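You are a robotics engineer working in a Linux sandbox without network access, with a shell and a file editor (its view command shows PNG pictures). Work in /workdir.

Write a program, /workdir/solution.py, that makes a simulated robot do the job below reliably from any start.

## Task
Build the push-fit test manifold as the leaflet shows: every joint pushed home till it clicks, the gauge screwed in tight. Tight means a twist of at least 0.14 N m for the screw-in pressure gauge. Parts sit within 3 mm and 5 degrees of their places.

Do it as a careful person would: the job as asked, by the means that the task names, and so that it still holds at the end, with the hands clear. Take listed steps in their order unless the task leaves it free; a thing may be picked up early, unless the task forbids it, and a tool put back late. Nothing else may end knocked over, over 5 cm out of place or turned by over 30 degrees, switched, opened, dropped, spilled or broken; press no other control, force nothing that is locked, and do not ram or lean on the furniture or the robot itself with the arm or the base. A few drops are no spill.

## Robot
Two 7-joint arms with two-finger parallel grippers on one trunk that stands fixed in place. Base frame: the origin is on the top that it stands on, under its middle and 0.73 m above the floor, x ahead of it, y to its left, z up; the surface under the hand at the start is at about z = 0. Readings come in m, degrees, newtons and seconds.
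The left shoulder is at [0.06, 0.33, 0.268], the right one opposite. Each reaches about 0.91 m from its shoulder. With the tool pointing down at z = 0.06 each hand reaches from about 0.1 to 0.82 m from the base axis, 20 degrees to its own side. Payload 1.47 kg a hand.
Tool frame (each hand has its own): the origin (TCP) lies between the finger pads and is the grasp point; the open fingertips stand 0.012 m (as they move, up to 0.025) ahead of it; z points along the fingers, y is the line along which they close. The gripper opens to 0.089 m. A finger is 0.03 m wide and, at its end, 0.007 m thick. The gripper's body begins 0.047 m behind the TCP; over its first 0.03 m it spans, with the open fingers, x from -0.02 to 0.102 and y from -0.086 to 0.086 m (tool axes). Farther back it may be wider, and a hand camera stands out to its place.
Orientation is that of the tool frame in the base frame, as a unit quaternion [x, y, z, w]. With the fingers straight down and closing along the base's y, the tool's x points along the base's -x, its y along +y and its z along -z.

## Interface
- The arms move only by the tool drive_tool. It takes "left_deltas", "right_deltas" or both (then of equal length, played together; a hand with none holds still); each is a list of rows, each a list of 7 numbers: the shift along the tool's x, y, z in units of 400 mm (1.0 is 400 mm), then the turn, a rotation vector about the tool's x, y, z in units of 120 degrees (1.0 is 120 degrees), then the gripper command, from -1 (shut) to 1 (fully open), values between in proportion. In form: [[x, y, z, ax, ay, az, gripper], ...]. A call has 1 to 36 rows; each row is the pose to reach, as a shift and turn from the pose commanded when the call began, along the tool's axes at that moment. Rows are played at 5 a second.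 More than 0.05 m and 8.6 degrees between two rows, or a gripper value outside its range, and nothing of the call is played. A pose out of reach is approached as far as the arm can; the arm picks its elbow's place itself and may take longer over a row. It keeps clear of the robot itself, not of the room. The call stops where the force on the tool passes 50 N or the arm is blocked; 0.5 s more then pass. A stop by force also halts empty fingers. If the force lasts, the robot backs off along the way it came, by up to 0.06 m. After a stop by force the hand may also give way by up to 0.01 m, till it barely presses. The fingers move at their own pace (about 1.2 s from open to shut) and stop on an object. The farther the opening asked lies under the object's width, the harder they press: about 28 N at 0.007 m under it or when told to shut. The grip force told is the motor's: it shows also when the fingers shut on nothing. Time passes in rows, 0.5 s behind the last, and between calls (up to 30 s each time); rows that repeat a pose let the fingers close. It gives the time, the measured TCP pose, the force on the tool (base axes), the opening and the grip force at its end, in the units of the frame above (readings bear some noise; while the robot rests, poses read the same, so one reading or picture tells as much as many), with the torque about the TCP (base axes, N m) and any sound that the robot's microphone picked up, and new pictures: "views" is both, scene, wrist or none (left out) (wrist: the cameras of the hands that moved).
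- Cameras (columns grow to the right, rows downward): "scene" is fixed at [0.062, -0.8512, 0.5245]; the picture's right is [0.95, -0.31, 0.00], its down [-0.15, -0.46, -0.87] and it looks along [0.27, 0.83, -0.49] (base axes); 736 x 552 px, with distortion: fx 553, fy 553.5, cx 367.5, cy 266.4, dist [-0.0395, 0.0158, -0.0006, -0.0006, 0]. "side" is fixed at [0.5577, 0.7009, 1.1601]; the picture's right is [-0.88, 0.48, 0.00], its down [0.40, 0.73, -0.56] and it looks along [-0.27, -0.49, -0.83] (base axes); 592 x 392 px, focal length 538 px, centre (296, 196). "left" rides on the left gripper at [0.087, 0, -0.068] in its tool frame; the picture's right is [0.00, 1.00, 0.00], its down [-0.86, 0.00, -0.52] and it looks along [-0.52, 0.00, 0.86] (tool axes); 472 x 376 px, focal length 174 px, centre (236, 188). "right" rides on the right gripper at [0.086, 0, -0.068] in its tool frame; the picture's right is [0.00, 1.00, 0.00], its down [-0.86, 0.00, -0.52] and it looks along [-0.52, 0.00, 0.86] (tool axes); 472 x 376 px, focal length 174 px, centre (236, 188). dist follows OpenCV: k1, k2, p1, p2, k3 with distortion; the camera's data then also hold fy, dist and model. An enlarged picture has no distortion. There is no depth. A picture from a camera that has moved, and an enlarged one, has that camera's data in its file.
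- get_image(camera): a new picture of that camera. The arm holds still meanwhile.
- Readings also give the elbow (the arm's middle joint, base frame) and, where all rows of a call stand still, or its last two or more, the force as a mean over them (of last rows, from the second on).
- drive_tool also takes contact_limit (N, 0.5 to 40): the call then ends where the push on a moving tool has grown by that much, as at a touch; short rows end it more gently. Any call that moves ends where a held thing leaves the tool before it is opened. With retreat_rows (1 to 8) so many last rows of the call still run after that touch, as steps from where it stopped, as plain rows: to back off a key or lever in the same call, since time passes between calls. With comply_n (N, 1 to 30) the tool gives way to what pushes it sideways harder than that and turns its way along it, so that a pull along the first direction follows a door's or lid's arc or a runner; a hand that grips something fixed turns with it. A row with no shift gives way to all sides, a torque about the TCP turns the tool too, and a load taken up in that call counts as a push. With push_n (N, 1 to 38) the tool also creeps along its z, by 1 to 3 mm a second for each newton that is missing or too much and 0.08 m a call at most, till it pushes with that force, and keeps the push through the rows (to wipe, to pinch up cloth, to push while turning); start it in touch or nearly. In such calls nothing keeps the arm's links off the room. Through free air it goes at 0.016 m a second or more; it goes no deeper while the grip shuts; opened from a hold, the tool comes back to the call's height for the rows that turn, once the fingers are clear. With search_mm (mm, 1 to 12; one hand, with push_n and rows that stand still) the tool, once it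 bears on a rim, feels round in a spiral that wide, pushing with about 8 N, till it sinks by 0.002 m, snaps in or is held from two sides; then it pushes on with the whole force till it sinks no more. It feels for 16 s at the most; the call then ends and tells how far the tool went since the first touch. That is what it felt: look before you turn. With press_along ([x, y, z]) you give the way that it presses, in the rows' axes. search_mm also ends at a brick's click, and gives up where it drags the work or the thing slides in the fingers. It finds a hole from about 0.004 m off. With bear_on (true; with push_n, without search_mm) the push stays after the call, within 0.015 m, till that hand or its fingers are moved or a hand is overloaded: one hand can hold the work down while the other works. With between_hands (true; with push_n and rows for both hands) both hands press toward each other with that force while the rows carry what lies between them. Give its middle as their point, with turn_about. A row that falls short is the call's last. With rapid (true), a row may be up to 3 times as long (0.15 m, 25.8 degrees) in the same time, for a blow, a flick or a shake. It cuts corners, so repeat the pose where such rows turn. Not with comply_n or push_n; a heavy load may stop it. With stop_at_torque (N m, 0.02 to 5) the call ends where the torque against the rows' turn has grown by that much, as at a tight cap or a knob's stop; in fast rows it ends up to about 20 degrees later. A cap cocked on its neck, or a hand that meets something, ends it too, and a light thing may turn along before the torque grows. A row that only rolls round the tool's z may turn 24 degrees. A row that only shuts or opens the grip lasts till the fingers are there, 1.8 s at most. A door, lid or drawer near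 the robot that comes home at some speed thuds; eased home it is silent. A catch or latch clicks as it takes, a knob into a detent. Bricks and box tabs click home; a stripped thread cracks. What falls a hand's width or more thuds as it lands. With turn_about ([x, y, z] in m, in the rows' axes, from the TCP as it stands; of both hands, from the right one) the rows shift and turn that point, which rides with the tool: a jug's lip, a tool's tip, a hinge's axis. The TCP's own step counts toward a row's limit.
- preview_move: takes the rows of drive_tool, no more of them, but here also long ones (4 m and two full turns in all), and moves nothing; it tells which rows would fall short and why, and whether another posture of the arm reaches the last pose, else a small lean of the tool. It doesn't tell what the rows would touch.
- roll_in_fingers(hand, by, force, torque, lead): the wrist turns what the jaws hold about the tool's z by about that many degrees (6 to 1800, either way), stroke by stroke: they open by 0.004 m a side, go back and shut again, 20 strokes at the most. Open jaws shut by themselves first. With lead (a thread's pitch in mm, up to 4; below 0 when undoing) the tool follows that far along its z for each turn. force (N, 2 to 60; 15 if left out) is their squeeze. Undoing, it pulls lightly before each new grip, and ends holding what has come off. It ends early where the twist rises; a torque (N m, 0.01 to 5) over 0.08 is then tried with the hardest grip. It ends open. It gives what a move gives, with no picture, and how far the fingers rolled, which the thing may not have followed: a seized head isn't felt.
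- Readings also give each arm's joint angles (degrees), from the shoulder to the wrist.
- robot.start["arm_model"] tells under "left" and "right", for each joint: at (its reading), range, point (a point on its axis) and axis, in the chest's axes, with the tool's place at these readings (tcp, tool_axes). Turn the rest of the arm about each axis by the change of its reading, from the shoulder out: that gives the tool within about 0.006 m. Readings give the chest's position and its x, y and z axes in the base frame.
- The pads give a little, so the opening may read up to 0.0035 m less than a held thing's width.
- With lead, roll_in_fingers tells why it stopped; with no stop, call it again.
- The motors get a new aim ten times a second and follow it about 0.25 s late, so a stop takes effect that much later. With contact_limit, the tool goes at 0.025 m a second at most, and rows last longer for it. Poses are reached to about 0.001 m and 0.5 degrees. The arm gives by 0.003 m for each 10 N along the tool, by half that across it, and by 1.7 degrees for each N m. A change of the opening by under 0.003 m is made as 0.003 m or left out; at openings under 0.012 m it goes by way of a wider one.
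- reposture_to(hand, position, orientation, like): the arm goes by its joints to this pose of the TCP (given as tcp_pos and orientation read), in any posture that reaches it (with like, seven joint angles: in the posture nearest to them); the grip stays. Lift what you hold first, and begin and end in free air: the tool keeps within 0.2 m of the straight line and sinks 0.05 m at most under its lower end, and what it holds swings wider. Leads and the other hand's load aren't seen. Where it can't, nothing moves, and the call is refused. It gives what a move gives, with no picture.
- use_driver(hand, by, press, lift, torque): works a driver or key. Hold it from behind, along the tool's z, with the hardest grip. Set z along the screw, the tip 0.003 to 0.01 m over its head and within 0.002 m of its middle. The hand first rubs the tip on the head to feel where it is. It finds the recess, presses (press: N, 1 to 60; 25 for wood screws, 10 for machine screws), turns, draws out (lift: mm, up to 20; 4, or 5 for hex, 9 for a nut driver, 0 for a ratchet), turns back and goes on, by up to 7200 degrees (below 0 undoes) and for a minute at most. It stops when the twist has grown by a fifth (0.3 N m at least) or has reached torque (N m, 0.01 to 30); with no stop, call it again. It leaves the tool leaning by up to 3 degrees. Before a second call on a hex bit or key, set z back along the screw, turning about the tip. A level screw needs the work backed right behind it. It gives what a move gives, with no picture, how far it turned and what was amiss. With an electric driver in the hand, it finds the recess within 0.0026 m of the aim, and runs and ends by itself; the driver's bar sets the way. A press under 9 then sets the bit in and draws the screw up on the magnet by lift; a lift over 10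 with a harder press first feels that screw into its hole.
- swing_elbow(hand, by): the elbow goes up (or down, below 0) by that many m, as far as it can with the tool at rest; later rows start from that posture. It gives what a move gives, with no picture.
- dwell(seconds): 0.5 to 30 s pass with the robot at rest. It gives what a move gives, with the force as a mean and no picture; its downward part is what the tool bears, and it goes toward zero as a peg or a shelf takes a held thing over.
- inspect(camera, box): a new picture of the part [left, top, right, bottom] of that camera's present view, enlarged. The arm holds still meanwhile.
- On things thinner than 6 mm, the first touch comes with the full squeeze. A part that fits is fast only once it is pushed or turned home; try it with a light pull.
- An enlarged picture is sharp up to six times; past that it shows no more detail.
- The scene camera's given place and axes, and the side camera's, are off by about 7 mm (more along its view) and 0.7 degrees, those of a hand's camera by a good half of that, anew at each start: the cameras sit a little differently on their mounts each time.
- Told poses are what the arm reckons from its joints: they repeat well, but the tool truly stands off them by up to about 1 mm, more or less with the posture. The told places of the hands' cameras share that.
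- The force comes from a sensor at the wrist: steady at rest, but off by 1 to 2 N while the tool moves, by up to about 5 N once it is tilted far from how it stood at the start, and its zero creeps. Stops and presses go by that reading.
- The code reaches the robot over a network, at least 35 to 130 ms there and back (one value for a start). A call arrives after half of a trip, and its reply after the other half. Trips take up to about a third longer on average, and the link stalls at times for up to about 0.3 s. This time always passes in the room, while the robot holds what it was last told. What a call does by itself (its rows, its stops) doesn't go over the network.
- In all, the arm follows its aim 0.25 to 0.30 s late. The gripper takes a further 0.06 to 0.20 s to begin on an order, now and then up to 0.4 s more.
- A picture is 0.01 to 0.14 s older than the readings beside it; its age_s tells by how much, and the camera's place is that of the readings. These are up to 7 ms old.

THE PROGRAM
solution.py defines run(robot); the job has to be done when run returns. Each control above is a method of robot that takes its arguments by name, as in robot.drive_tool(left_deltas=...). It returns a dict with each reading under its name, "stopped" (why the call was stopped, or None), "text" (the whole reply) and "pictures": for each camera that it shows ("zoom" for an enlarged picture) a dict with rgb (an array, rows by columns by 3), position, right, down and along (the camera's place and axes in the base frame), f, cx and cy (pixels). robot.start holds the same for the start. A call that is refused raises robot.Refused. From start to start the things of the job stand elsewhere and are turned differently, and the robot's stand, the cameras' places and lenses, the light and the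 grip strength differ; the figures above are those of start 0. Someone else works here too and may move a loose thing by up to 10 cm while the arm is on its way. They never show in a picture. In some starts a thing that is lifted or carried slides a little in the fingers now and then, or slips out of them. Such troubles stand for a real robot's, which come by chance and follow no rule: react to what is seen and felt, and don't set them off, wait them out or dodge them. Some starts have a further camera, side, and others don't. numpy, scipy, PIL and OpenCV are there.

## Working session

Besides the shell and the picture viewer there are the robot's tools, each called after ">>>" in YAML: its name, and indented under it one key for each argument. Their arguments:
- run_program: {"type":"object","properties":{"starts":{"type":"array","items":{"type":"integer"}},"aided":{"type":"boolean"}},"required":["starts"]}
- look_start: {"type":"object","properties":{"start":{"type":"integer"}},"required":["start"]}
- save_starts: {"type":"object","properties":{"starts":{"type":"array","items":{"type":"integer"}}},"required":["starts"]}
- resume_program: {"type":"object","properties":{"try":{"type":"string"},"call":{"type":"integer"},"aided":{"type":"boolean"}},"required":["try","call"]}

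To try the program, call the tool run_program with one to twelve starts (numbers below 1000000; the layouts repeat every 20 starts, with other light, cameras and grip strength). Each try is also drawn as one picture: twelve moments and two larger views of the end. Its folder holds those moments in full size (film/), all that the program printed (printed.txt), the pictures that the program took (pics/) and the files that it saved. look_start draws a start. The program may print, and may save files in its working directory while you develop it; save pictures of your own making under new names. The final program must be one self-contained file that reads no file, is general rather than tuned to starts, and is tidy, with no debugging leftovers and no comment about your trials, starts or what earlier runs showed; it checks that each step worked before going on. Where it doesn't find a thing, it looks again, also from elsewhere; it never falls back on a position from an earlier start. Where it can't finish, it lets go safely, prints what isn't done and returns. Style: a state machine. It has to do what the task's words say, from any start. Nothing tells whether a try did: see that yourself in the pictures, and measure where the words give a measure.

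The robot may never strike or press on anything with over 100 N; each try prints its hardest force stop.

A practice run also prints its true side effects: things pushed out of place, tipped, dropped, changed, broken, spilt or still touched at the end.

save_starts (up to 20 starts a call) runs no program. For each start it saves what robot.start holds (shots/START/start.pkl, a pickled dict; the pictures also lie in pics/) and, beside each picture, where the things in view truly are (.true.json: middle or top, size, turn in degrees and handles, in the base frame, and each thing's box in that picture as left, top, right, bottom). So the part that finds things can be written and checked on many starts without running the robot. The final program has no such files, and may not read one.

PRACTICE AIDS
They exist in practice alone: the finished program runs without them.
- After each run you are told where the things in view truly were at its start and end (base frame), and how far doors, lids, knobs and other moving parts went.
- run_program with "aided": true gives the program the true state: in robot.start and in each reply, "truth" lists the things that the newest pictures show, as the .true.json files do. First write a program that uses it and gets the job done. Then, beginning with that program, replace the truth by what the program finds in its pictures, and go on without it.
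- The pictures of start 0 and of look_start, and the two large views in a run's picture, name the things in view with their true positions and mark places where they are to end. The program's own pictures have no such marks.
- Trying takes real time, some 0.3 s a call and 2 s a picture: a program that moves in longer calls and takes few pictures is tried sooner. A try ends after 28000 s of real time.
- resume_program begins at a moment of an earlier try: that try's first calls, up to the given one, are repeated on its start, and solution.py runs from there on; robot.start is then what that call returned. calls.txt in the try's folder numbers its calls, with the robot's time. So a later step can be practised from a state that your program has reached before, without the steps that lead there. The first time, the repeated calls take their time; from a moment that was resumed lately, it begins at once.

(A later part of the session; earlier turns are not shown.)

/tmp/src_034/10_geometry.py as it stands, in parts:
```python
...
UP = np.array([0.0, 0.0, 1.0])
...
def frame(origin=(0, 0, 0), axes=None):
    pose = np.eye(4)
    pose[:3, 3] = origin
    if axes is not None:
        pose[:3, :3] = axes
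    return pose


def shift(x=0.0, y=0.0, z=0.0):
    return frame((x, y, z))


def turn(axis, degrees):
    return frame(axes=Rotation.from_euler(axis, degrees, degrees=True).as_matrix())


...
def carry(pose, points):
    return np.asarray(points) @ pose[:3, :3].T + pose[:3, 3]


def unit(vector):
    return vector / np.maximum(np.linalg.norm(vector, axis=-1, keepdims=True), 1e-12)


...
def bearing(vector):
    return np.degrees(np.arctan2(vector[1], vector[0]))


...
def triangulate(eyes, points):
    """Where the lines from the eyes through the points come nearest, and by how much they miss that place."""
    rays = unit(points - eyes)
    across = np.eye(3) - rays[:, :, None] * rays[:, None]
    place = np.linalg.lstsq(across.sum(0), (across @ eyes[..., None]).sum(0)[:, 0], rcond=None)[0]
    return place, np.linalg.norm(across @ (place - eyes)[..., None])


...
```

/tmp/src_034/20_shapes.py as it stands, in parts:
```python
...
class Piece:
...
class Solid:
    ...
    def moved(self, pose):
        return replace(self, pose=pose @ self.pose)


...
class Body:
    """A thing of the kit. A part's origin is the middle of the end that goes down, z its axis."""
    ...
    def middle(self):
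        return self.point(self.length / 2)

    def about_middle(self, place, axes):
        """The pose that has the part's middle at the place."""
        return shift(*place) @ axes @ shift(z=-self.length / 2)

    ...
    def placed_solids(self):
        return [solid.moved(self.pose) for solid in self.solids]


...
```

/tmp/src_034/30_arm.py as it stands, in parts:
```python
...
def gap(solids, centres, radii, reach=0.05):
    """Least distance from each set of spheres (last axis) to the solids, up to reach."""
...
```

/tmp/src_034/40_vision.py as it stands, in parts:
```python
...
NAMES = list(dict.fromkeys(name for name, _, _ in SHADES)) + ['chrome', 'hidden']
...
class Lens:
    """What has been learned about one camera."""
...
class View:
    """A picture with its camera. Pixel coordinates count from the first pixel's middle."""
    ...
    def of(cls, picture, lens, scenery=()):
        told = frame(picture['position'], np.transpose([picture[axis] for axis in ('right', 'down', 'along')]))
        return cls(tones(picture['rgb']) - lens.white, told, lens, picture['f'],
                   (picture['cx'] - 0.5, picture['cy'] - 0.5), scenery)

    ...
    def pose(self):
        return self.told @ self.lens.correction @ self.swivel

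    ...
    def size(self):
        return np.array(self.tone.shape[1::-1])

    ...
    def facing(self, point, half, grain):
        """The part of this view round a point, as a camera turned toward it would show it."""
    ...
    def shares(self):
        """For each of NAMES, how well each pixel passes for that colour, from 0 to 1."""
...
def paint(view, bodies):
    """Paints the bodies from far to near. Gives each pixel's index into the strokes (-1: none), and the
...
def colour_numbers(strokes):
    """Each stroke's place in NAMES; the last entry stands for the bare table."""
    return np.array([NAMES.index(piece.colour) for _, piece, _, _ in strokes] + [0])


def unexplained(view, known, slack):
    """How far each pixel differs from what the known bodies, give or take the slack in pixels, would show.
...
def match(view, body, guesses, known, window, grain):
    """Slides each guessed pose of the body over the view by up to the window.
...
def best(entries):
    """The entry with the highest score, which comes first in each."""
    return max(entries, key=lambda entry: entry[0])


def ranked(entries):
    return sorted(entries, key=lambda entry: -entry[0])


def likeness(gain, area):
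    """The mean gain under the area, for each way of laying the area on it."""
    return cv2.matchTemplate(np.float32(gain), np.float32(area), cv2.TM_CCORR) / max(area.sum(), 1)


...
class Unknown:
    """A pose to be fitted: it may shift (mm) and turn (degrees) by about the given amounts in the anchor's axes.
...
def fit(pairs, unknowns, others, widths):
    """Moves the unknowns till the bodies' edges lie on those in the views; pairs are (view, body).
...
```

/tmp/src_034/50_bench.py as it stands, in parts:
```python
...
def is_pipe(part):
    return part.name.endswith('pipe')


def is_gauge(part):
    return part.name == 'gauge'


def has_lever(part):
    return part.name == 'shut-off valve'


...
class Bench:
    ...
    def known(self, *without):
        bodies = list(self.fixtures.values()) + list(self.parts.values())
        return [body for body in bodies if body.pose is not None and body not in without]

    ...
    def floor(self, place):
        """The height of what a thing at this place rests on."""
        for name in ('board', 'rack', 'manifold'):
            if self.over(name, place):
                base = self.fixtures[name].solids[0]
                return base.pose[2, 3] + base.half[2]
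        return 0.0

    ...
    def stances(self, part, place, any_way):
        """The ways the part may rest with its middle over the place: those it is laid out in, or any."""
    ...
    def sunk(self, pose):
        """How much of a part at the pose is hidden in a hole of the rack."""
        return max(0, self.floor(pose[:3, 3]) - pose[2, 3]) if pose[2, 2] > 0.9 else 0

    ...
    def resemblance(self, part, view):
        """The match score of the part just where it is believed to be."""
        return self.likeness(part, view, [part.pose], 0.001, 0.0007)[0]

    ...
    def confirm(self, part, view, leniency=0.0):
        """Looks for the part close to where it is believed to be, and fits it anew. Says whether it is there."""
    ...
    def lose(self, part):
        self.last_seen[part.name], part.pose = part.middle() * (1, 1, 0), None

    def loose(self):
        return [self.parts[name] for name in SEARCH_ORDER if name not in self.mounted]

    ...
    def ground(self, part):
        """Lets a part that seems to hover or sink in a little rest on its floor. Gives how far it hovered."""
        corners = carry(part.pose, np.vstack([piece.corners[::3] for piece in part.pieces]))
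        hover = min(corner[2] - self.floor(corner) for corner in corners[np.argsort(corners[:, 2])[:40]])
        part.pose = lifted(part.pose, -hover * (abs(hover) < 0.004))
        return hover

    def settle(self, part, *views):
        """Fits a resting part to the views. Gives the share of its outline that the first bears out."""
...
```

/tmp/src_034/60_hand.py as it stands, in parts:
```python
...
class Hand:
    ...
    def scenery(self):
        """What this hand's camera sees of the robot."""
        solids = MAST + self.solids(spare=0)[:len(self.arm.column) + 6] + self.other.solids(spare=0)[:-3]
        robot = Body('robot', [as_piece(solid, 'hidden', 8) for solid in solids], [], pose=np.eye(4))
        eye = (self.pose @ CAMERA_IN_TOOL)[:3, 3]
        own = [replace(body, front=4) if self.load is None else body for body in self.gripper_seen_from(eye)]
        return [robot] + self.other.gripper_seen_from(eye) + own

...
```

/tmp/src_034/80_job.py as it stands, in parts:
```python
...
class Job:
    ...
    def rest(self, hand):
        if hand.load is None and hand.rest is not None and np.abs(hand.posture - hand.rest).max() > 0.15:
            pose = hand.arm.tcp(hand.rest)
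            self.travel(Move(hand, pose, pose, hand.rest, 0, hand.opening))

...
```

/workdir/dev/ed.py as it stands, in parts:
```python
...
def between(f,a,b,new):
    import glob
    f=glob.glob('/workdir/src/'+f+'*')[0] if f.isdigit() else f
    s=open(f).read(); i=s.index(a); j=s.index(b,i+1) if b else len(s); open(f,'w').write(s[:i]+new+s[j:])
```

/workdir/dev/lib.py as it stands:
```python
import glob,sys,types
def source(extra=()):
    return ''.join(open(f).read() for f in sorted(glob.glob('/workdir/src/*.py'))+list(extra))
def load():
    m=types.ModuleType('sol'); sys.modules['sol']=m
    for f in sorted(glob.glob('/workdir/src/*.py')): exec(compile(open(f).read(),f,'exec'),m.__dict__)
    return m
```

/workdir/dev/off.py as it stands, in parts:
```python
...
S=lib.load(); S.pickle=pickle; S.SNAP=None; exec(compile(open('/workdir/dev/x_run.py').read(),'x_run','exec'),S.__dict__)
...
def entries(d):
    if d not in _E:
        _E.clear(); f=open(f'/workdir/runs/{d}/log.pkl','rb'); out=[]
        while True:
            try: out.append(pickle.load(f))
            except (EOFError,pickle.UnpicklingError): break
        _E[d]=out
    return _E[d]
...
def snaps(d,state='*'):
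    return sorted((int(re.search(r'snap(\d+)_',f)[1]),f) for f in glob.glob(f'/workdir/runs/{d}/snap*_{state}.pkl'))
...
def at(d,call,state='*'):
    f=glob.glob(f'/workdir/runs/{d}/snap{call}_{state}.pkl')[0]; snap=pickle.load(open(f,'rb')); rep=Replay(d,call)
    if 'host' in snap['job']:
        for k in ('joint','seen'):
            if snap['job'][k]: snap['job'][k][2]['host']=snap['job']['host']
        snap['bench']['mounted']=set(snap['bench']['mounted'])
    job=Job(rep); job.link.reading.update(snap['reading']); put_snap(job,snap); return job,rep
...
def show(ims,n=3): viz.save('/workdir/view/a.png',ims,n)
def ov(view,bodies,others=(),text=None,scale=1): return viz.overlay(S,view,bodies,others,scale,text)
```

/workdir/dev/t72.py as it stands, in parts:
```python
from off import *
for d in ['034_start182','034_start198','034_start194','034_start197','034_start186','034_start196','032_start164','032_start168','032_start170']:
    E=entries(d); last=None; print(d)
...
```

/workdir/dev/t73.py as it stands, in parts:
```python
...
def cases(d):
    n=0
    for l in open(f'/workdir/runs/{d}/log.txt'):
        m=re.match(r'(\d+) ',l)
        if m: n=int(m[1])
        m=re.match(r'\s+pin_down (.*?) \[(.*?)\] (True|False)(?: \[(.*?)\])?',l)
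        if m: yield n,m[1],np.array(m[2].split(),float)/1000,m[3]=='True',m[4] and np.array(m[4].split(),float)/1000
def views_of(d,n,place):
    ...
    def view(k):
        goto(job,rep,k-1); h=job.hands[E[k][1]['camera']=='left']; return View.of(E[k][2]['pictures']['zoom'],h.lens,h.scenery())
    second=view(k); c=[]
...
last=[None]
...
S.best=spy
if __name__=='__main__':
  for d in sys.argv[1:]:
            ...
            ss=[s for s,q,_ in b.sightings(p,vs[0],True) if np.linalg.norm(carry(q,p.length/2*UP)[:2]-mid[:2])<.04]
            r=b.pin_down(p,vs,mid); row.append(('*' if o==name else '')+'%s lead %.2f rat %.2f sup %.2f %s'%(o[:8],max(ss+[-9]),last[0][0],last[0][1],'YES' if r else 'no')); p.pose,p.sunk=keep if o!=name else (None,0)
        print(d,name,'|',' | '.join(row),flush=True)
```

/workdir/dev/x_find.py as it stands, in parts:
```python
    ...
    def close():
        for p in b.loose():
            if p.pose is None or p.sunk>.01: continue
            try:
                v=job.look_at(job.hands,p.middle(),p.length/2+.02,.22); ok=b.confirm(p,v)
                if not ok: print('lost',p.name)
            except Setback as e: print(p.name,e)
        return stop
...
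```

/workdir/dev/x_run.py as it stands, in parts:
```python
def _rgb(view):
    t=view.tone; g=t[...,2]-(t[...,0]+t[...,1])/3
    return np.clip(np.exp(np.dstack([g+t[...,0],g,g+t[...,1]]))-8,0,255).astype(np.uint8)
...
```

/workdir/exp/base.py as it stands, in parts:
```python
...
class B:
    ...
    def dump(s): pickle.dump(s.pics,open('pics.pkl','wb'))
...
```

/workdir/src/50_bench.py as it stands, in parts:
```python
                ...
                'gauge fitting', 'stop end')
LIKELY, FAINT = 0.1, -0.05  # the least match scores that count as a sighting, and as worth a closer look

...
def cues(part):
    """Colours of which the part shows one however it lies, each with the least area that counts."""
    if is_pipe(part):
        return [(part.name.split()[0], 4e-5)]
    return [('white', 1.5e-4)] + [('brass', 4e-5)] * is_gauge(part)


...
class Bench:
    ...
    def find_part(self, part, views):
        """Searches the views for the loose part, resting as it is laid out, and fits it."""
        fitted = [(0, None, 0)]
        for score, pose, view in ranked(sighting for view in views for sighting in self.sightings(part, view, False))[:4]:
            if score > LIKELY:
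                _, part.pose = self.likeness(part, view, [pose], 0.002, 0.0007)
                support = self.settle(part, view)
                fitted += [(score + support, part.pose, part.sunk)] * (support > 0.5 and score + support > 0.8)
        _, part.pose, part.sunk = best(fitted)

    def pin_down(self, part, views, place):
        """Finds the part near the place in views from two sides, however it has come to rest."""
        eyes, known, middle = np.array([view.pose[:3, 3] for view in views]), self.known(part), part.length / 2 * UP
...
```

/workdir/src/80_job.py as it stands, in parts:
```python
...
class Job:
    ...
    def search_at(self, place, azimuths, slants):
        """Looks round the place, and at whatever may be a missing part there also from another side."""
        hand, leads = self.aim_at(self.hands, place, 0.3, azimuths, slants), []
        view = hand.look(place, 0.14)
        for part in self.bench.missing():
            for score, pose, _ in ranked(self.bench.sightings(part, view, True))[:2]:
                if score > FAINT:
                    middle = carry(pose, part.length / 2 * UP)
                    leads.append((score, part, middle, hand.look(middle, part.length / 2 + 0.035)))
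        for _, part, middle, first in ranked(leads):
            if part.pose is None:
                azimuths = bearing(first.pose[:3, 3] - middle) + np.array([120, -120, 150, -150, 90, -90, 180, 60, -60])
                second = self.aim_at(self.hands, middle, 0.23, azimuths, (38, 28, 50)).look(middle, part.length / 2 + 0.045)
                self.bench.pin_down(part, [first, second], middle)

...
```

```bash
cd /workdir; python - <<'EOF'
import sys; sys.path.insert(0,'dev'); from ed import *
sub('50',"""LIKELY, FAINT = 0.1, -0.05 ""","""# A small plain part also fits into a piece of these larger ones, though never the other way round.
LOOKALIKES = {'gauge fitting': ('shut-off valve', 'relief valve'),
              'stop end': ('gauge', 'shut-off valve', 'relief valve', 'gauge fitting')}
LIKELY, FAINT = 0.1, -0.05 """)
sub('50',"""    return [('white', 1.5e-4)] + [('brass', 4e-5)] * is_gauge(part)
""","""    return [('white', 1.5e-4)] + {'gauge': [('brass', 4e-5)], 'relief valve': [('red', 4e-5)]}.get(part.name, [])
""")
sub('50',"""            if score > LIKELY:
                _, part.pose = self.likeness(part, view, [pose], 0.002, 0.0007)
                support = self.settle(part, view)
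                fitted += [(score + support, part.pose, part.sunk)] * (support > 0.5 and score + support > 0.8)
        _, part.pose, part.sunk = best(fitted)

    def pin_down(self, part, views, place):
""","""            if score > (LIKELY if is_pipe(part) else FAINT):
                _, part.pose = self.likeness(part, view, [pose], 0.002, 0.0007)
                support = self.settle(part, view)
                fitted += [(score + support, part.pose, part.sunk)] * (support > 0.5 and score + support > 0.8)
        _, part.pose, part.sunk = best(fitted)
        if part.pose is not None and any(larger.pose is None for larger in self.lookalikes(part)):
            self.lose(part)

    def lookalikes(self, part):
        return [larger for larger in self.loose() if larger.name in LOOKALIKES.get(part.name, ())]

    def identify(self, part, views, place):
        \"\"\"Pins the part down near the place, unless what shows there is a larger part, which may have been moved.\"\"\"
        taken = []
        for larger in self.lookalikes(part):
            before = larger.pose, larger.sunk
            if self.pin_down(larger, views, place):
                taken += larger.placed_solids()
            else:
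                larger.pose, larger.sunk = before
        if self.pin_down(part, views, place) and gap(taken, part.middle()[None], 0.5 * part.radius) < 0:
            part.pose = None

    def pin_down(self, part, views, place):
""")
sub('80',"self.bench.pin_down(part, [first, second], middle)","self.bench.identify(part, [first, second], middle)")
sub('50',"""            support = self.settle(part, view)
            return support + self.resemblance(part, view) + bonus, support, part.pose, part.sunk

        roughly_known = part.name not in self.last_seen and part.sunk < 0.01
""","""            support = self.settle(part, view)
            toppled = abs(abs(part.pose[2, 2]) - upright) > 0.5     # seen aslant, standing and lying look alike
            return support + self.resemblance(part, view) + bonus - 0.25 * toppled, support, part.pose, part.sunk

        upright, roughly_known = abs(part.pose[2, 2]), part.name not in self.last_seen and part.sunk < 0.01
""")
EOF
cd dev; cat > t74.py <<'EOF'
from t73 import *
d='034_start182'; ims=[]
for n,name,place,ok,mid in cases(d):
    if name!='gauge': continue
    job,vs=views_of(d,n,place); b=job.bench; p=b.parts['gauge']; p.pose=None
    r=b.pin_down(p,vs,place); print(n,r,last[0][:2],last[0][2][:3,3],last[0][2][:3,2],[bearing(v.pose[:3,3]-place).round() for v in vs],[np.degrees(np.arccos(unit(v.pose[:3,3]-place)[2])).round() for v in vs])
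    p.pose=last[0][2]; ims+=[ov(v,[p],b.known(p)) for v in vs]
    for z in (.0265,.030,.034):
        _,p.pose=b.likeness(p,vs[0],[p.about_middle((*p.middle()[:2],z),turn('x',180))],.01,.0009)
        told=[v.told for v in vs]
        sup=fit([(v,p) for v in vs],[Unknown(p,'pose',4,(6,6,25),p.pose@shift(z=p.length/2))]+[Unknown(v,'told',.7,.1,v.told) for v in vs],b.known(p),(2.5,1.2,.6,.3))
        print('   from',z,np.round(sup,2),[round(b.resemblance(p,v),2) for v in vs],p.middle())
        if z==.0265: ims+=[ov(v,[p],b.known(p)) for v in vs]
        for v,t in zip(vs,told): v.told=t
show(ims[:16],4)
EOF
python t74.py
```

```text
240 False (np.float64(0.5643211594121804), np.float64(0.4815900182079359)) [ 0.3055 -0.3757  0.0523] [-0.1553  0.1002 -0.9828] [np.float64(-39.0), np.float64(79.0)] [np.float64(29.0), np.float64(39.0)]
   from 0.0265 [0.66 0.64] [0.14, 0.08] [ 0.3008 -0.3678  0.0274]
   from 0.03 [0.66 0.64] [0.14, 0.08] [ 0.3009 -0.3678  0.0275]
   from 0.034 [0.67 0.35] [0.12, 0.01] [ 0.3011 -0.372   0.0308]
243 False (np.float64(0.4795242125311917), np.float64(0.37920583180867506)) [ 0.3061 -0.3751  0.0576] [-0.2017  0.1816 -0.9625] [np.float64(-39.0), np.float64(80.0)] [np.float64(29.0), np.float64(38.0)]
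   from 0.0265 [0.66 0.64] [0.14, 0.09] [ 0.3008 -0.3679  0.0275]
   from 0.03 [0.66 0.64] [0.13, 0.09] [ 0.3009 -0.3679  0.0276]
   from 0.034 [0.67 0.34] [0.12, 0.02] [ 0.3007 -0.3719  0.0311]
256 True (np.float64(0.7104248763371361), np.float64(0.5609595154631949)) [ 0.2974 -0.3702  0.0585] [ 0.027   0.0027 -0.9996] [np.float64(174.0), np.float64(53.0)] [np.float64(11.0), np.float64(38.0)]
   from 0.0265 [0.7  0.62] [0.45, -0.16] [ 0.301  -0.3678  0.0261]
   from 0.03 [0.7  0.62] [0.44, -0.16] [ 0.301  -0.3677  0.0263]
   from 0.034 [0.7  0.61] [0.44, -0.16] [ 0.301  -0.3677  0.0265]
274 True (np.float64(0.8047688012367221), np.float64(0.5907257824502301)) [ 0.3006 -0.3716  0.0597] [-0.0307  0.0671 -0.9973] [np.float64(2.0), np.float64(62.0)] [np.float64(2.0), np.float64(39.0)]
   from 0.0265 [0.76 0.63] [0.59, -0.07] [ 0.3006 -0.3675  0.0272]
   from 0.03 [0.76 0.63] [0.59, -0.07] [ 0.3007 -0.3674  0.0274]
   from 0.034 [0.75 0.48] [0.52, -0.06] [ 0.2999 -0.369   0.027 ]
293 True (np.float64(0.8359932843604493), np.float64(0.569875340307132)) [ 0.3011 -0.3711  0.0575] [-0.056   0.0247 -0.9981] [np.float64(13.0), np.float64(72.0)] [np.float64(2.0), np.float64(39.0)]
   from 0.0265 [0.75 0.64] [0.58, 0.03] [ 0.3006 -0.3672  0.0274]
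   from 0.03 [0.75 0.64] [0.57, 0.03] [ 0.3007 -0.3671  0.0276]
   from 0.034 [0.73 0.48] [0.5, 0.05] [ 0.3001 -0.3689  0.0267]
```

View /workdir/view/a.png

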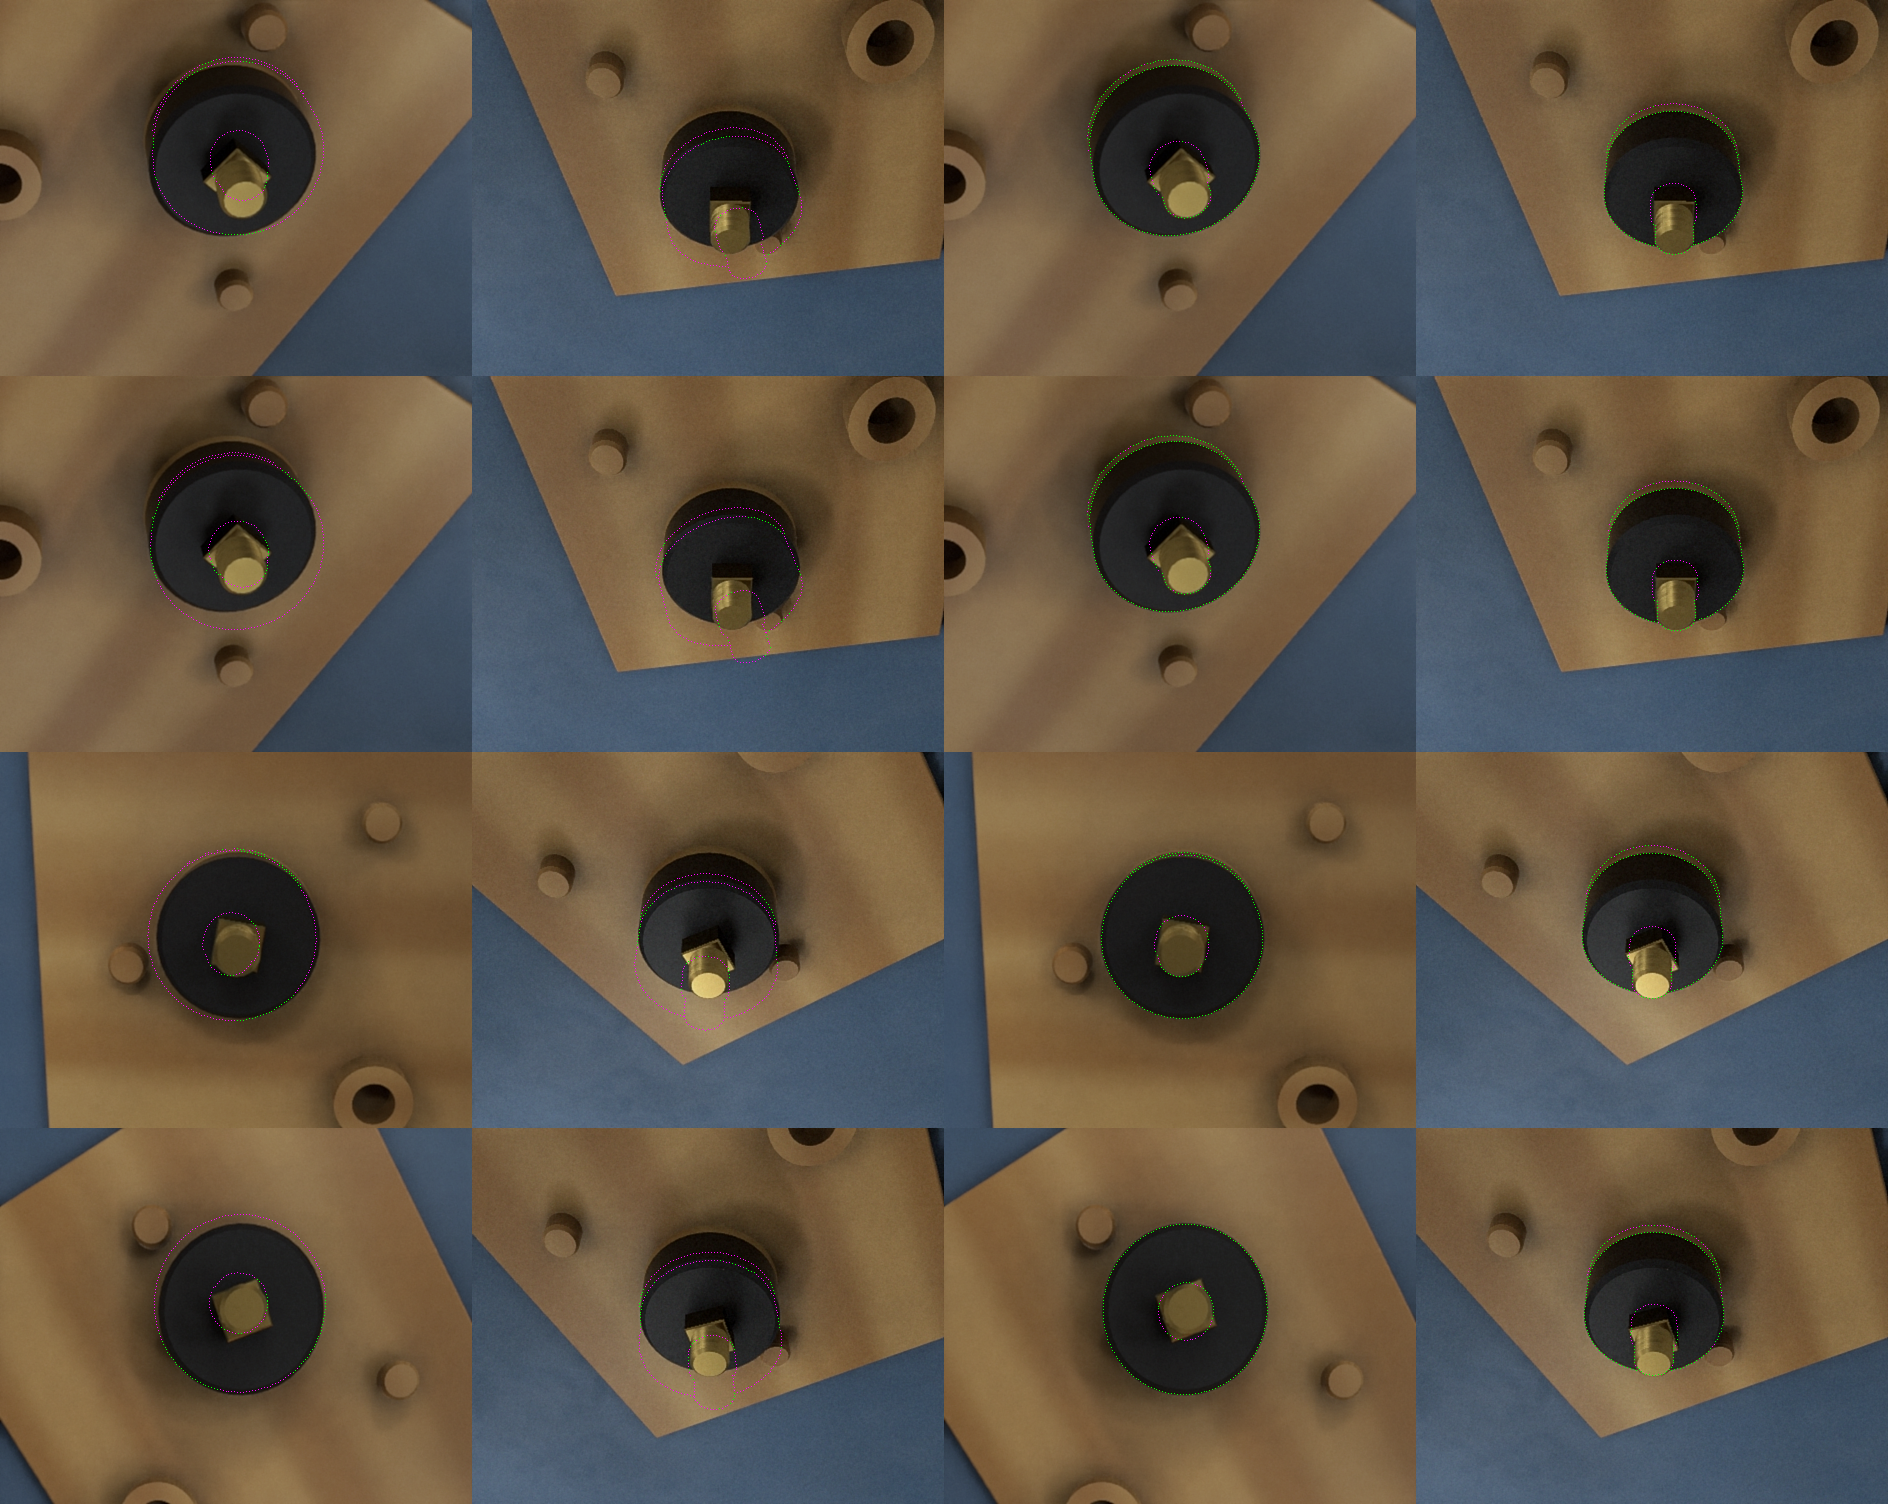

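```bash
cd /workdir; python - <<'EOF'
import sys; sys.path.insert(0,'dev'); from ed import *
between('50',"    def pin_down(self, part, views, place):","    def confirm(self, part, view",'''    def crossed_guesses(self, part, views, place):
        """Likely poses near the place, in any attitude: where the lines of sight to its likeness in each view cross."""
        eyes, known, middle = np.array([view.pose[:3, 3] for view in views]), self.known(part), part.length / 2 * UP
        guesses = [part.about_middle(place, axes @ turn('z', roll))
                   for axes in directions(220) for roll in range(0, 360, 72 if has_lever(part) else 360)]
        part.sunk, found = 0, []
        for window, grain, spread in ((0.04, 0.0015, 7), (0.008, 0.0009, 0)):
            found = []
            for results in zip(*(match(view, part, guesses, known, window, grain) for view in views)):
                scores, poses = zip(*results)
                place, miss = triangulate(eyes, np.array([carry(pose, middle) for pose in poses]))
                found.append((np.mean(scores) - 30 * miss, part.about_middle(place, frame(axes=poses[0][:3, :3]))))
            guesses = [pose @ shift(*middle) @ turn(axis, angle) @ shift(*-middle) for _, pose in ranked(found)[:8]
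                       for axis, angle in (('z', 0), ('x', spread), ('x', -spread), ('y', spread), ('y', -spread),
                                           ('z', 24), ('z', -24))]
        return [pose for _, pose in ranked(found)[:12:2]]

    def pin_down(self, part, views, place):
        """Finds the part near the place in views from two sides, however it has come to rest."""
        fitted, told = [], [view.told for view in views]
        resting = [self.likeness(part, view, self.stances(part, place, True), 0.02, 0.0009)[1] for view in views]
        for part.pose in resting + self.crossed_guesses(part, views, place):
            part.sunk = self.sunk(part.pose)
            unknowns = [Unknown(part, 'pose', 4, (6, 6, 25), part.pose @ shift(z=part.length / 2))]
            unknowns += [Unknown(view, 'told', 0.7, 0.1, view.told) for view in views]
            support = np.mean(fit([(view, part) for view in views], unknowns, self.known(part), (2.5, 1.2, 0.6, 0.3)))
            rating = support + np.mean([self.resemblance(part, view) for view in views])
            for view, pose in zip(views, told):     # the views ought to agree without much change to their places
                rating -= 30 * max(0, np.linalg.norm((view.told - pose)[:3, 3]) - 0.001)
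                view.told = pose
            fitted.append((rating, support, part.pose, part.sunk))
        rating, support, part.pose, part.sunk = best(fitted)
        if self.ground(part) < -0.02 or part.middle()[2] < 0 or rating < 0.6 or support < 0.45:
            part.pose = None
        return part.pose is not None

''')
EOF
grep -n "def confirm" -A3 src/50_bench.py; cd dev; cat > t75.py <<'EOF'
from t73 import *
for d in sys.argv[1:]:
    seen=set()
    for n,name,place,ok,mid in cases(d):
        if (name,tuple(place.round(2))) in seen or not(ok or name=='gauge' or d=='034_start192'): continue
        if name!='gauge' and d!='034_start192': seen.add((name,tuple(place.round(2))))
        try: job,vs=views_of(d,n,place)
        except Exception as e: print(d,n,'skip',repr(e)); continue
        b=job.bench; p=b.parts[name]; p.pose=None; t=time.time()
        r=b.pin_down(p,vs,place); print(d,n,name,'was',ok,mid,'now',r,'rat %.2f sup %.2f'%last[0][:2],carry(last[0][2],p.length/2*UP),last[0][2][:3,2].round(2),'%.0fs'%(time.time()-t),flush=True)
EOF
(timeout 570 python t75.py 026_start80 026_start83 026_start95 026_start92 028_start132 034_start196 034_start198 > /tmp/a.txt 2>&1 &); timeout 570 python t75.py 028_start125 032_start168 034_start192 034_start197 034_start182 034_start180 > /tmp/b.txt 2>&1; sleep 20; cat /tmp/a.txt /tmp/b.txt | sed 's/  */ /g'
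```

```text
268:    def confirm(self, part, view, leniency=0.0):
269-        """Looks for the part close to where it is believed to be, and fits it anew. Says whether it is there."""
270-        def rated(guesses, window, bonus):
271-            _, pose = self.likeness(part, view, guesses, window, 0.0009)
026_start80 52 green pipe was True [0.2664 0.3858 0.0553] now True rat 1.38 sup 0.82 [0.2662 0.3857 0.0548] [-0. -0. 1.] 8s
026_start80 55 blue pipe was True [0.347 0.3258 0.0432] now True rat 1.11 sup 0.76 [0.3469 0.3259 0.0429] [-0. -0.01 1. ] 7s
026_start80 101 stop end was True [ 0.274 -0.234 0.0161] now True rat 0.86 sup 0.62 [ 0.2741 -0.2341 0.0162] [0.06 0.02 1. ] 3s
026_start80 167 red pipe was True [0.3691 0.3795 0.0871] now True rat 1.22 sup 0.78 [0.369 0.3789 0.0833] [-0. -0. 1.] 9s
026_start80 234 blue pipe was True [0.3281 0.3589 0.0296] now True rat 1.21 sup 0.77 [0.3281 0.3588 0.0258] [-0.05 1. -0.01] 6s
026_start83 50 green pipe was True [0.2129 0.337 0.054 ] now True rat 1.26 sup 0.83 [0.2126 0.3371 0.0536] [ 0. -0. 1.] 7s
026_start83 56 red pipe was True [0.2944 0.3356 0.0707] now True rat 1.29 sup 0.80 [0.294 0.3357 0.0699] [0. 0. 1.] 8s
026_start83 59 blue pipe was True [0.2937 0.2752 0.0422] now True rat 1.10 sup 0.78 [0.2938 0.2756 0.0417] [ 0. -0.01 1. ] 5s
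026_start83 157 relief valve was True [ 0.1089 -0.1468 0.0123] now True rat 1.28 sup 0.77 [ 0.1089 -0.1468 0.0125] [-0.25 0.97 -0.06] 6s
026_start83 211 shut-off valve was True [ 0.355 -0.3972 0.0133] now True rat 1.14 sup 0.71 [ 0.355 -0.3971 0.0123] [ 0.06 -1. 0. ] 19s
026_start83 348 green pipe was True [0.234 0.3247 0.0721] now True rat 1.40 sup 0.83 [0.2336 0.325 0.0695] [0. 0. 1.] 7s
026_start83 410 gauge fitting was True [ 0.1594 -0.2772 0.0132] now True rat 0.81 sup 0.73 [ 0.1595 -0.2772 0.0129] [-0.21 -0.98 -0.01] 4s
026_start95 61 gauge fitting was True [ 0.289 -0.2999 0.0176] now True rat 0.94 sup 0.73 [ 0.289 -0.2999 0.0181] [ 0.98 -0.18 -0.01] 3s
026_start95 314 relief valve was True [ 0.1911 -0.0966 0.0127] now True rat 1.08 sup 0.71 [ 0.1911 -0.0966 0.0127] [ 0.5 0.86 -0.07] 5s
026_start95 460 yellow pipe was True [0.4129 0.1935 0.0076] now True rat 1.38 sup 0.80 [0.4129 0.1935 0.0072] [-0.53 0.85 -0. ] 4s
026_start92 46 green pipe was True [0.2137 0.4349 0.0544] now True rat 1.25 sup 0.79 [0.2137 0.435 0.0544] [ 0. -0. 1.] 7s
026_start92 49 blue pipe was True [0.2947 0.3752 0.0437] now True rat 1.12 sup 0.76 [0.2942 0.3754 0.0427] [-0. -0. 1.] 5s
026_start92 80 gauge was True [ 0.0715 -0.1639 0.0216] now True rat 1.08 sup 0.63 [ 0.0712 -0.1639 0.0229] [-0. 0. 1.] 6s
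026_start92 139 shut-off valve was True [ 0.2472 -0.1932 0.0184] now True rat 1.12 sup 0.68 [ 0.2472 -0.1932 0.0181] [-0.93 -0.38 -0.01] 23s
026_start92 221 yellow pipe was True [0.275 0.1668 0.0076] now True rat 1.31 sup 0.79 [0.2749 0.1669 0.0063] [-0.22 -0.97 -0.01] 5s
028_start132 50 blue pipe was True [0.294 0.3755 0.0416] now True rat 1.18 sup 0.80 [0.2939 0.3755 0.0415] [ 0. -0. 1.] 7s
028_start132 108 shut-off valve was True [ 0.3028 -0.1792 0.0186] now True rat 1.11 sup 0.67 [ 0.3028 -0.1792 0.0178] [-0.97 0.23 0.01] 23s
028_start125 49 green pipe was True [0.3146 0.3345 0.0544] now True rat 1.33 sup 0.80 [0.3148 0.3346 0.0546] [0. 0. 1.] 7s
028_start125 225 gauge fitting was True [ 0.3027 -0.4986 0.0129] now True rat 1.31 sup 0.80 [ 0.3027 -0.4986 0.0143] [-0.91 0.42 -0.02] 4s
028_start125 282 gauge was True [ 0.5548 -0.3 0.0193] now True rat 1.05 sup 0.68 [ 0.5548 -0.3 0.0205] [ 0.45 -0.59 0.67] 7s
028_start125 302 gauge was True [ 0.5389 -0.3088 0.0195] now True rat 1.05 sup 0.69 [ 0.5389 -0.3088 0.0203] [ 0.04 -0.73 0.69] 6s
028_start125 397 shut-off valve was True [ 0.2482 -0.0688 0.023 ] now True rat 1.16 sup 0.70 [ 0.2481 -0.0688 0.0246] [-0.82 0.48 -0.32] 23s
032_start168 52 green pipe was True [0.2643 0.3859 0.0544] now True rat 1.35 sup 0.81 [0.2643 0.386 0.0544] [ 0. -0. 1.] 6s
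032_start168 55 blue pipe was True [0.3447 0.3263 0.0418] now True rat 1.12 sup 0.77 [0.3447 0.3262 0.0418] [-0. -0.01 1. ] 6s
032_start168 78 shut-off valve was True [0.1704 0.0088 0.0131] now True rat 1.21 sup 0.75 [0.1704 0.0088 0.0124] [0.53 0.85 0. ] 18s
032_start168 221 gauge fitting was True [ 0.1416 -0.0602 0.0132] now True rat 1.34 sup 0.77 [ 0.1416 -0.0602 0.0122] [-0.68 0.74 -0.01] 3s
032_start168 268 gauge fitting was True [0.5725 0.6334 0.0132] now True rat 1.28 sup 0.77 [0.5725 0.6334 0.0137] [-0.87 0.49 -0.01] 3s
034_start192 51 blue pipe was True [0.2948 0.3758 0.0414] now True rat 1.18 sup 0.79 [0.2949 0.3755 0.0419] [-0. -0.01 1. ] 5s
034_start192 478 stop end was False None now True rat 0.71 sup 0.70 [ 0.1917 -0.2679 0.0181] [ 0.03 -0.03 1. ] 2s
034_start192 496 stop end was True [ 0.1914 -0.268 0.0212] now True rat 0.63 sup 0.70 [ 0.191 -0.2677 0.0178] [ 0.03 -0.04 1. ] 3s
034_start197 65 shut-off valve was True [ 0.3127 -0.4381 0.0134] now True rat 1.33 sup 0.76 [ 0.3127 -0.4381 0.0128] [-0.71 0.7 -0.01] 22s
034_start182 45 green pipe was True [0.2654 0.3364 0.0541] now True rat 1.35 sup 0.82 [0.2654 0.3364 0.0541] [-0. -0. 1.] 7s
034_start182 48 blue pipe was True [0.3457 0.2764 0.0417] now True rat 1.09 sup 0.78 [0.3457 0.2764 0.0417] [-0. -0.01 1. ] 5s
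034_start182 240 gauge was False None now True rat 0.74 sup 0.65 [ 0.3008 -0.3678 0.0274] [-0. 0.01 -1. ] 5s
034_start182 243 gauge was False None now True rat 0.75 sup 0.65 [ 0.3008 -0.3679 0.0275] [-0. 0.01 -1. ] 5s
034_start182 256 gauge was True [ 0.298 -0.3701 0.0371] now True rat 0.80 sup 0.66 [ 0.301 -0.3678 0.026 ] [ 0.01 0. -1. ] 5s
034_start182 274 gauge was True [ 0.2999 -0.3701 0.0383] now True rat 0.95 sup 0.70 [ 0.3007 -0.3675 0.0272] [-0.02 -0.02 -1. ] 5s
034_start182 293 gauge was True [ 0.2999 -0.3707 0.0356] now True rat 1.00 sup 0.70 [ 0.3006 -0.3672 0.0274] [-0.01 -0.01 -1. ] 6s
034_start180 52 green pipe was True [0.2642 0.3847 0.0552] now True rat 1.30 sup 0.79 [0.2642 0.3847 0.0552] [ 0. -0. 1.] 7s
034_start180 55 blue pipe was True [0.3445 0.3247 0.0431] now True rat 1.08 sup 0.74 [0.3445 0.3247 0.0431] [ 0. -0.01 1. ] 6s
```

```bash
cd /workdir; grep -n "stop end call\|!!\|pin_down\|fit 1[12]\|resem" runs/034_start192/log.txt | sed -n '/search stop end/,$p' | sed 's/  */ /g' | cut -c1-140 | head -60; cd dev; cat > t76.py <<'EOF'
from off import *
ims=[]
for d in ['034_start192','028_start132','034_start186']:
    E=entries(d)
    for s,f in snaps(d,'grip')+snaps(d,'recover'):
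        job,rep=at(d,s,f.split('_')[-1][:-4]); 
        if job.part.name!='stop end' or E[s][0]!='inspect': continue
        h=job.hand; b=job.bench; p=job.part; v=View.of(E[s][2]['pictures']['zoom'],h.lens,h.scenery())
        c=p.middle() if p.pose is not None else b.last_seen['stop end']+.02*UP
        w=v.facing(c,.035,.0003); sh=w.shares(); stg,_=unexplained(w,b.known(p),6)
        ims+=[S._rgb(w),np.uint8(255*np.dstack([sh[NAMES.index(n)] for n in('wood','black','white')]).clip(0,1)),np.uint8(255*np.dstack([stg]*3))]
        m=w.size[0]//2; print(d,s,[w.tone[m+y-4:m+y+4,m-10:m+10].mean((0,1)).round(2) for y in(-45,-25,0,25,45)])
cv2.imwrite('/workdir/view/a.png',np.vstack([np.hstack(ims[i:i+3]) for i in range(0,len(ims),3)])[:,:,::-1])
EOF
python t76.py
```

```text
797:== search stop end call 460
798:== approach stop end call 460
805: fit 117 stop end support 0.63 moved [ 2.5 0.3 -0.4] [0. 0.1 0. ] at [ 194.5 -268.5 4.7] lean 0.2
806: resemblance -0.39 approach
807: fit 118 stop end support 0.65 moved [-1.4 0.3 -0.2] [ 0. -0.8 0.5] at [ 176.5 -268.5 18.2] lean 89.2
808: resemblance -0.27 approach
809: fit 119 stop end support 0.46 moved [-0.2 -0.3 0.7] [ 0.1 -2.8 -0.9] at [ 203.3 -268.5 19.3] lean 93.6
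810: resemblance -0.34 approach
811:!! setback the stop end is no longer where it was
812:== recover stop end call 467
815:== search stop end call 469
822: pin_down stop end [ 191. -268. 21.] False
837: pin_down stop end [ 193. -270. 18.] True [ 191.4 -268. 21.2] [ 0.05 -0.04 1. ]
838:== approach stop end call 497
841: fit 120 stop end support 0.72 moved [ 1.5 -0.8 -0.2] [ 0.1 0.2 16.5] at [ 193. -268.4 5.5] lean 3.9
842: resemblance -0.19 approach
843: fit 121 stop end support 0.46 moved [ 6.5 -0.9 -0.2] [-0. -0. -0.8] at [ 197. -269.9 36.4] lean 176.1
844: resemblance -0.74 approach
847: fit 122 stop end support 0.72 moved [ 0.8 -0.4 -0.2] [0. 0.1 3.2] at [ 193.3 -268.6 5.5] lean 4.0
848: resemblance -0.24 approach
849: fit 123 stop end support 0.45 moved [ 6.5 -0.9 -0.2] [ 0. 0. -2.1] at [ 197.5 -270.1 36.4] lean 176.0
850: resemblance -0.75 approach
851:== grip stop end call 503 pitch -15 [-6. 0. 31.] cost 0.87 left
853: fit 124 stop end support 0.70 moved [-0.7 0.1 -1. ] [0.1 0.2 0. ] at [ 192.6 -268.5 4.7] lean 4.2
854: fit 124 stop end support 0.71 moved [-0.7 0.1 -1. ] [0.1 0.2 0. ] at [ 192.6 -268.5 4.7] lean 4.2
855: resemblance -0.33 grip
862: fit 125 stop end support 0.68 moved [ 0.6 -0.3 0.8] [-1.1 -3.9 -0. ] at [ 214.1 -274.5 101.2] lean 0.6
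863:== carry stop end call 511
868: fit 126 stop end support 0.61 moved [-2.2 2.5 -1.9] [-0.7 -0.9 0. ] at [213.6 197.8 233.6] lean 0.9
872: fit 127 stop end support 0.61 moved [ 0.1 -0.1 -0.3] [-0.1 -0.2 0. ] at [215.3 195.5 235.7] lean 0.1
875:== align stop end call 520
876: fit 128 yellow pipe support 0.75 moved [0.3 0.4 0.3] [0. 0. 0.] at [215.9 195.8 161.3] lean 0.0
877: fit 128 yellow pipe support 0.82 moved [0.3 0.4 0.3] [0. 0. 0.] at [215.9 195.8 161.3] lean 0.0
879: fit 129 stop end support 0.55 moved [ 1.6 -1.2 0.7] [-1.8 -2.4 0. ] at [216.9 194.3 236.4] lean 3.1
881: fit 129 stop end support 0.66 moved [ 1.6 -1.2 0.7] [-1.8 -2.4 0. ] at [216.9 194.3 236.4] lean 3.1
898:== seat stop end call 528
903:== push stop end call 530
914:== release stop end call 535
917:== check stop end call 537
918:== next_step stop end call 537
034_start192 503 [array([ 0.11, -0.18,  4.34], dtype=float32), array([ 0.06, -0.12,  4.52], dtype=float32), array([ 0.04, -0.1 ,  4.55], dtype=float32), array([-0.02, -0.02,  5.15], dtype=float32), array([-0.02, -0.01,  5.29], dtype=float32)]
034_start192 467 [array([ 0.11, -0.19,  4.38], dtype=float32), array([ 0.06, -0.12,  4.58], dtype=float32), array([ 0.05, -0.12,  4.56], dtype=float32), array([-0.02, -0.02,  5.17], dtype=float32), array([-0.02, -0.01,  5.27], dtype=float32)]
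028_start132 539 [array([ 0.11, -0.18,  4.36], dtype=float32), array([ 0.06, -0.13,  4.57], dtype=float32), array([ 0.05, -0.11,  4.55], dtype=float32), array([-0.02, -0.02,  5.13], dtype=float32), array([-0.03, -0.01,  5.28], dtype=float32)]
034_start186 398 [array([-0.04,  0.02,  4.46], dtype=float32), array([-0.02, -0.01,  4.77], dtype=float32), array([-0.02, -0.  ,  4.71], dtype=float32), array([-0.02, -0.02,  5.12], dtype=float32), array([-0.02, -0.02,  5.29], dtype=float32)]
```

View /workdir/view/a.png

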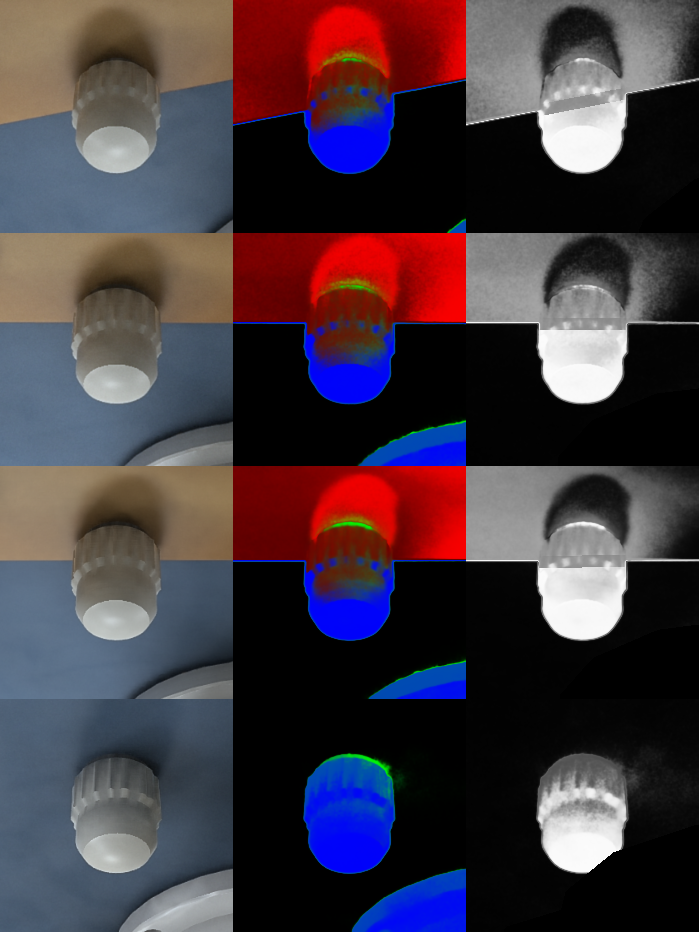

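```bash
cd /workdir/dev; cat > t77.py <<'EOF'
from off import *
import os
data=[]
R=[f.split('/')[-2] for f in sorted(glob.glob('/workdir/runs/03[124]*/log.pkl')+glob.glob('/workdir/runs/028*/log.pkl'))]
for d in R:
    E=entries(d)
    for s,f in snaps(d,'grip'):
        try: job,rep=at(d,s,'grip')
        except Exception: continue
        if E[s][0]!='inspect': continue
        h=job.hand; b=job.bench; p=job.part; v=View.of(E[s][2]['pictures']['zoom'],h.lens,h.scenery())
        data.append(dict(d=d,s=s,name=p.name,rgb=E[s][2]['pictures']['zoom'],lens=dict(h.lens.__dict__),poses={x.name:(x.pose,x.sunk) for x in b.known()},scenery=None,floor=b.floor(p.middle())))
        data[-1]['scenery']=[(x.name,[(q.corners,q.colour) for q in x.pieces],x.pose,x.front) for x in v.scenery]
pickle.dump(data,open('/tmp/close.pkl','wb')); print(len(data))
EOF
python t77.py; cat > t78.py <<'EOF'
from off import *
def load():
    for x in pickle.load(open('/tmp/close.pkl','rb')):
        b=Bench()
        for k,(p,su) in x['poses'].items(): y=(b.parts|b.fixtures)[k]; y.pose,y.sunk=p,su
        v=View.of(x['rgb'],Lens(**x['lens']),[Body(n,[Piece(c,col) for c,col in P],[],pose=p,front=f) for n,P,p,f in x['scenery']])
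        yield x,b,b.parts[x['name']],v
if __name__=='__main__':
    W=[];H=[];HT=[]
    for x,b,p,v in load():
        c,st=paint(v,b.known()+v.scenery); col=colour_numbers(st)[c]; sm=cv2.GaussianBlur(v.tone,(0,0),.7); sh=v.shares()
        for n,L in(('wood',W),('white',H if x['floor']>0 else HT)):
            m=col==NAMES.index(n)
            if n=='white': m&=np.array([o is p for o,_,_,_ in st]+[False])[c]
            m=cv2.erode(m.astype(np.uint8),np.ones((15,15) if n=='wood' else (7,7),np.uint8))>0
            if m.sum()>500: i=np.random.choice(m.sum(),500); L.append(np.c_[sm[m][i],sh[NAMES.index(n)][m][i]])
    ims=[]
    for L,name in((W,'wood'),(H,'white on wood'),(HT,'white')):
        A=np.vstack(L); print(name,len(L),'mean share %.2f'%A[:,3].mean(),'bad %.2f'%(A[:,3]<.6).mean())
        bad=A[A[:,3]<.6,:3]; _,lab,cen=cv2.kmeans(np.float32(bad*(1,1,.2)),4,None,(3,50,1e-4),3,cv2.KMEANS_PP_CENTERS)
        for k in range(4): B=bad[lab[:,0]==k]; print('   ',round(len(B)/len(A),3),B.mean(0).round(2),B.std(0).round(3))
    im=np.zeros((700,1400,3),np.uint8)
    for L,ch in((W,2),(H,1),(HT,0)):
        A=np.vstack(L)
        for o,(a,bb) in((0,(A[:,0],A[:,1])),(700,(A[:,0],(A[:,2]-5.4)*.3))):
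            h,_,_=np.histogram2d(bb,a,(175,175),((-.7,.2),(-.2,.7))); im[:,o:o+700,ch]=cv2.resize(np.uint8(np.clip(np.log1p(h/h.sum()*3e4)*55,0,255)),(700,700),interpolation=0)
    cv2.imwrite('/workdir/view/a.png',im)
EOF
python t78.py
```

```text
319
wood 173 mean share 0.83 bad 0.15
    0.003 [ 0.16 -0.2   3.99] [0.054 0.082 0.302]
    0.008 [ 0.3  -0.51  3.74] [0.038 0.075 0.204]
    0.059 [ 0.17 -0.23  4.83] [0.019 0.019 0.101]
    0.079 [ 0.16 -0.26  5.02] [0.014 0.016 0.087]
white on wood 24 mean share 0.87 bad 0.12
    0.079 [ 0.05 -0.11  4.68] [0.02  0.02  0.141]
    0.033 [ 0.11 -0.17  4.42] [0.034 0.032 0.162]
    0.002 [ 0.58 -0.06  4.48] [0.187 0.018 0.205]
    0.011 [ 0.02 -0.05  4.1 ] [0.026 0.035 0.186]
white 155 mean share 0.94 bad 0.02
    0.001 [ 0.63 -0.06  4.36] [0.112 0.024 0.214]
    0.015 [-0.02 -0.02  4.09] [0.035 0.043 0.224]
    0.006 [ 0.06 -0.08  4.58] [0.041 0.038 0.288]
    0.002 [ 0.31 -0.03  4.79] [0.088 0.02  0.313]
```

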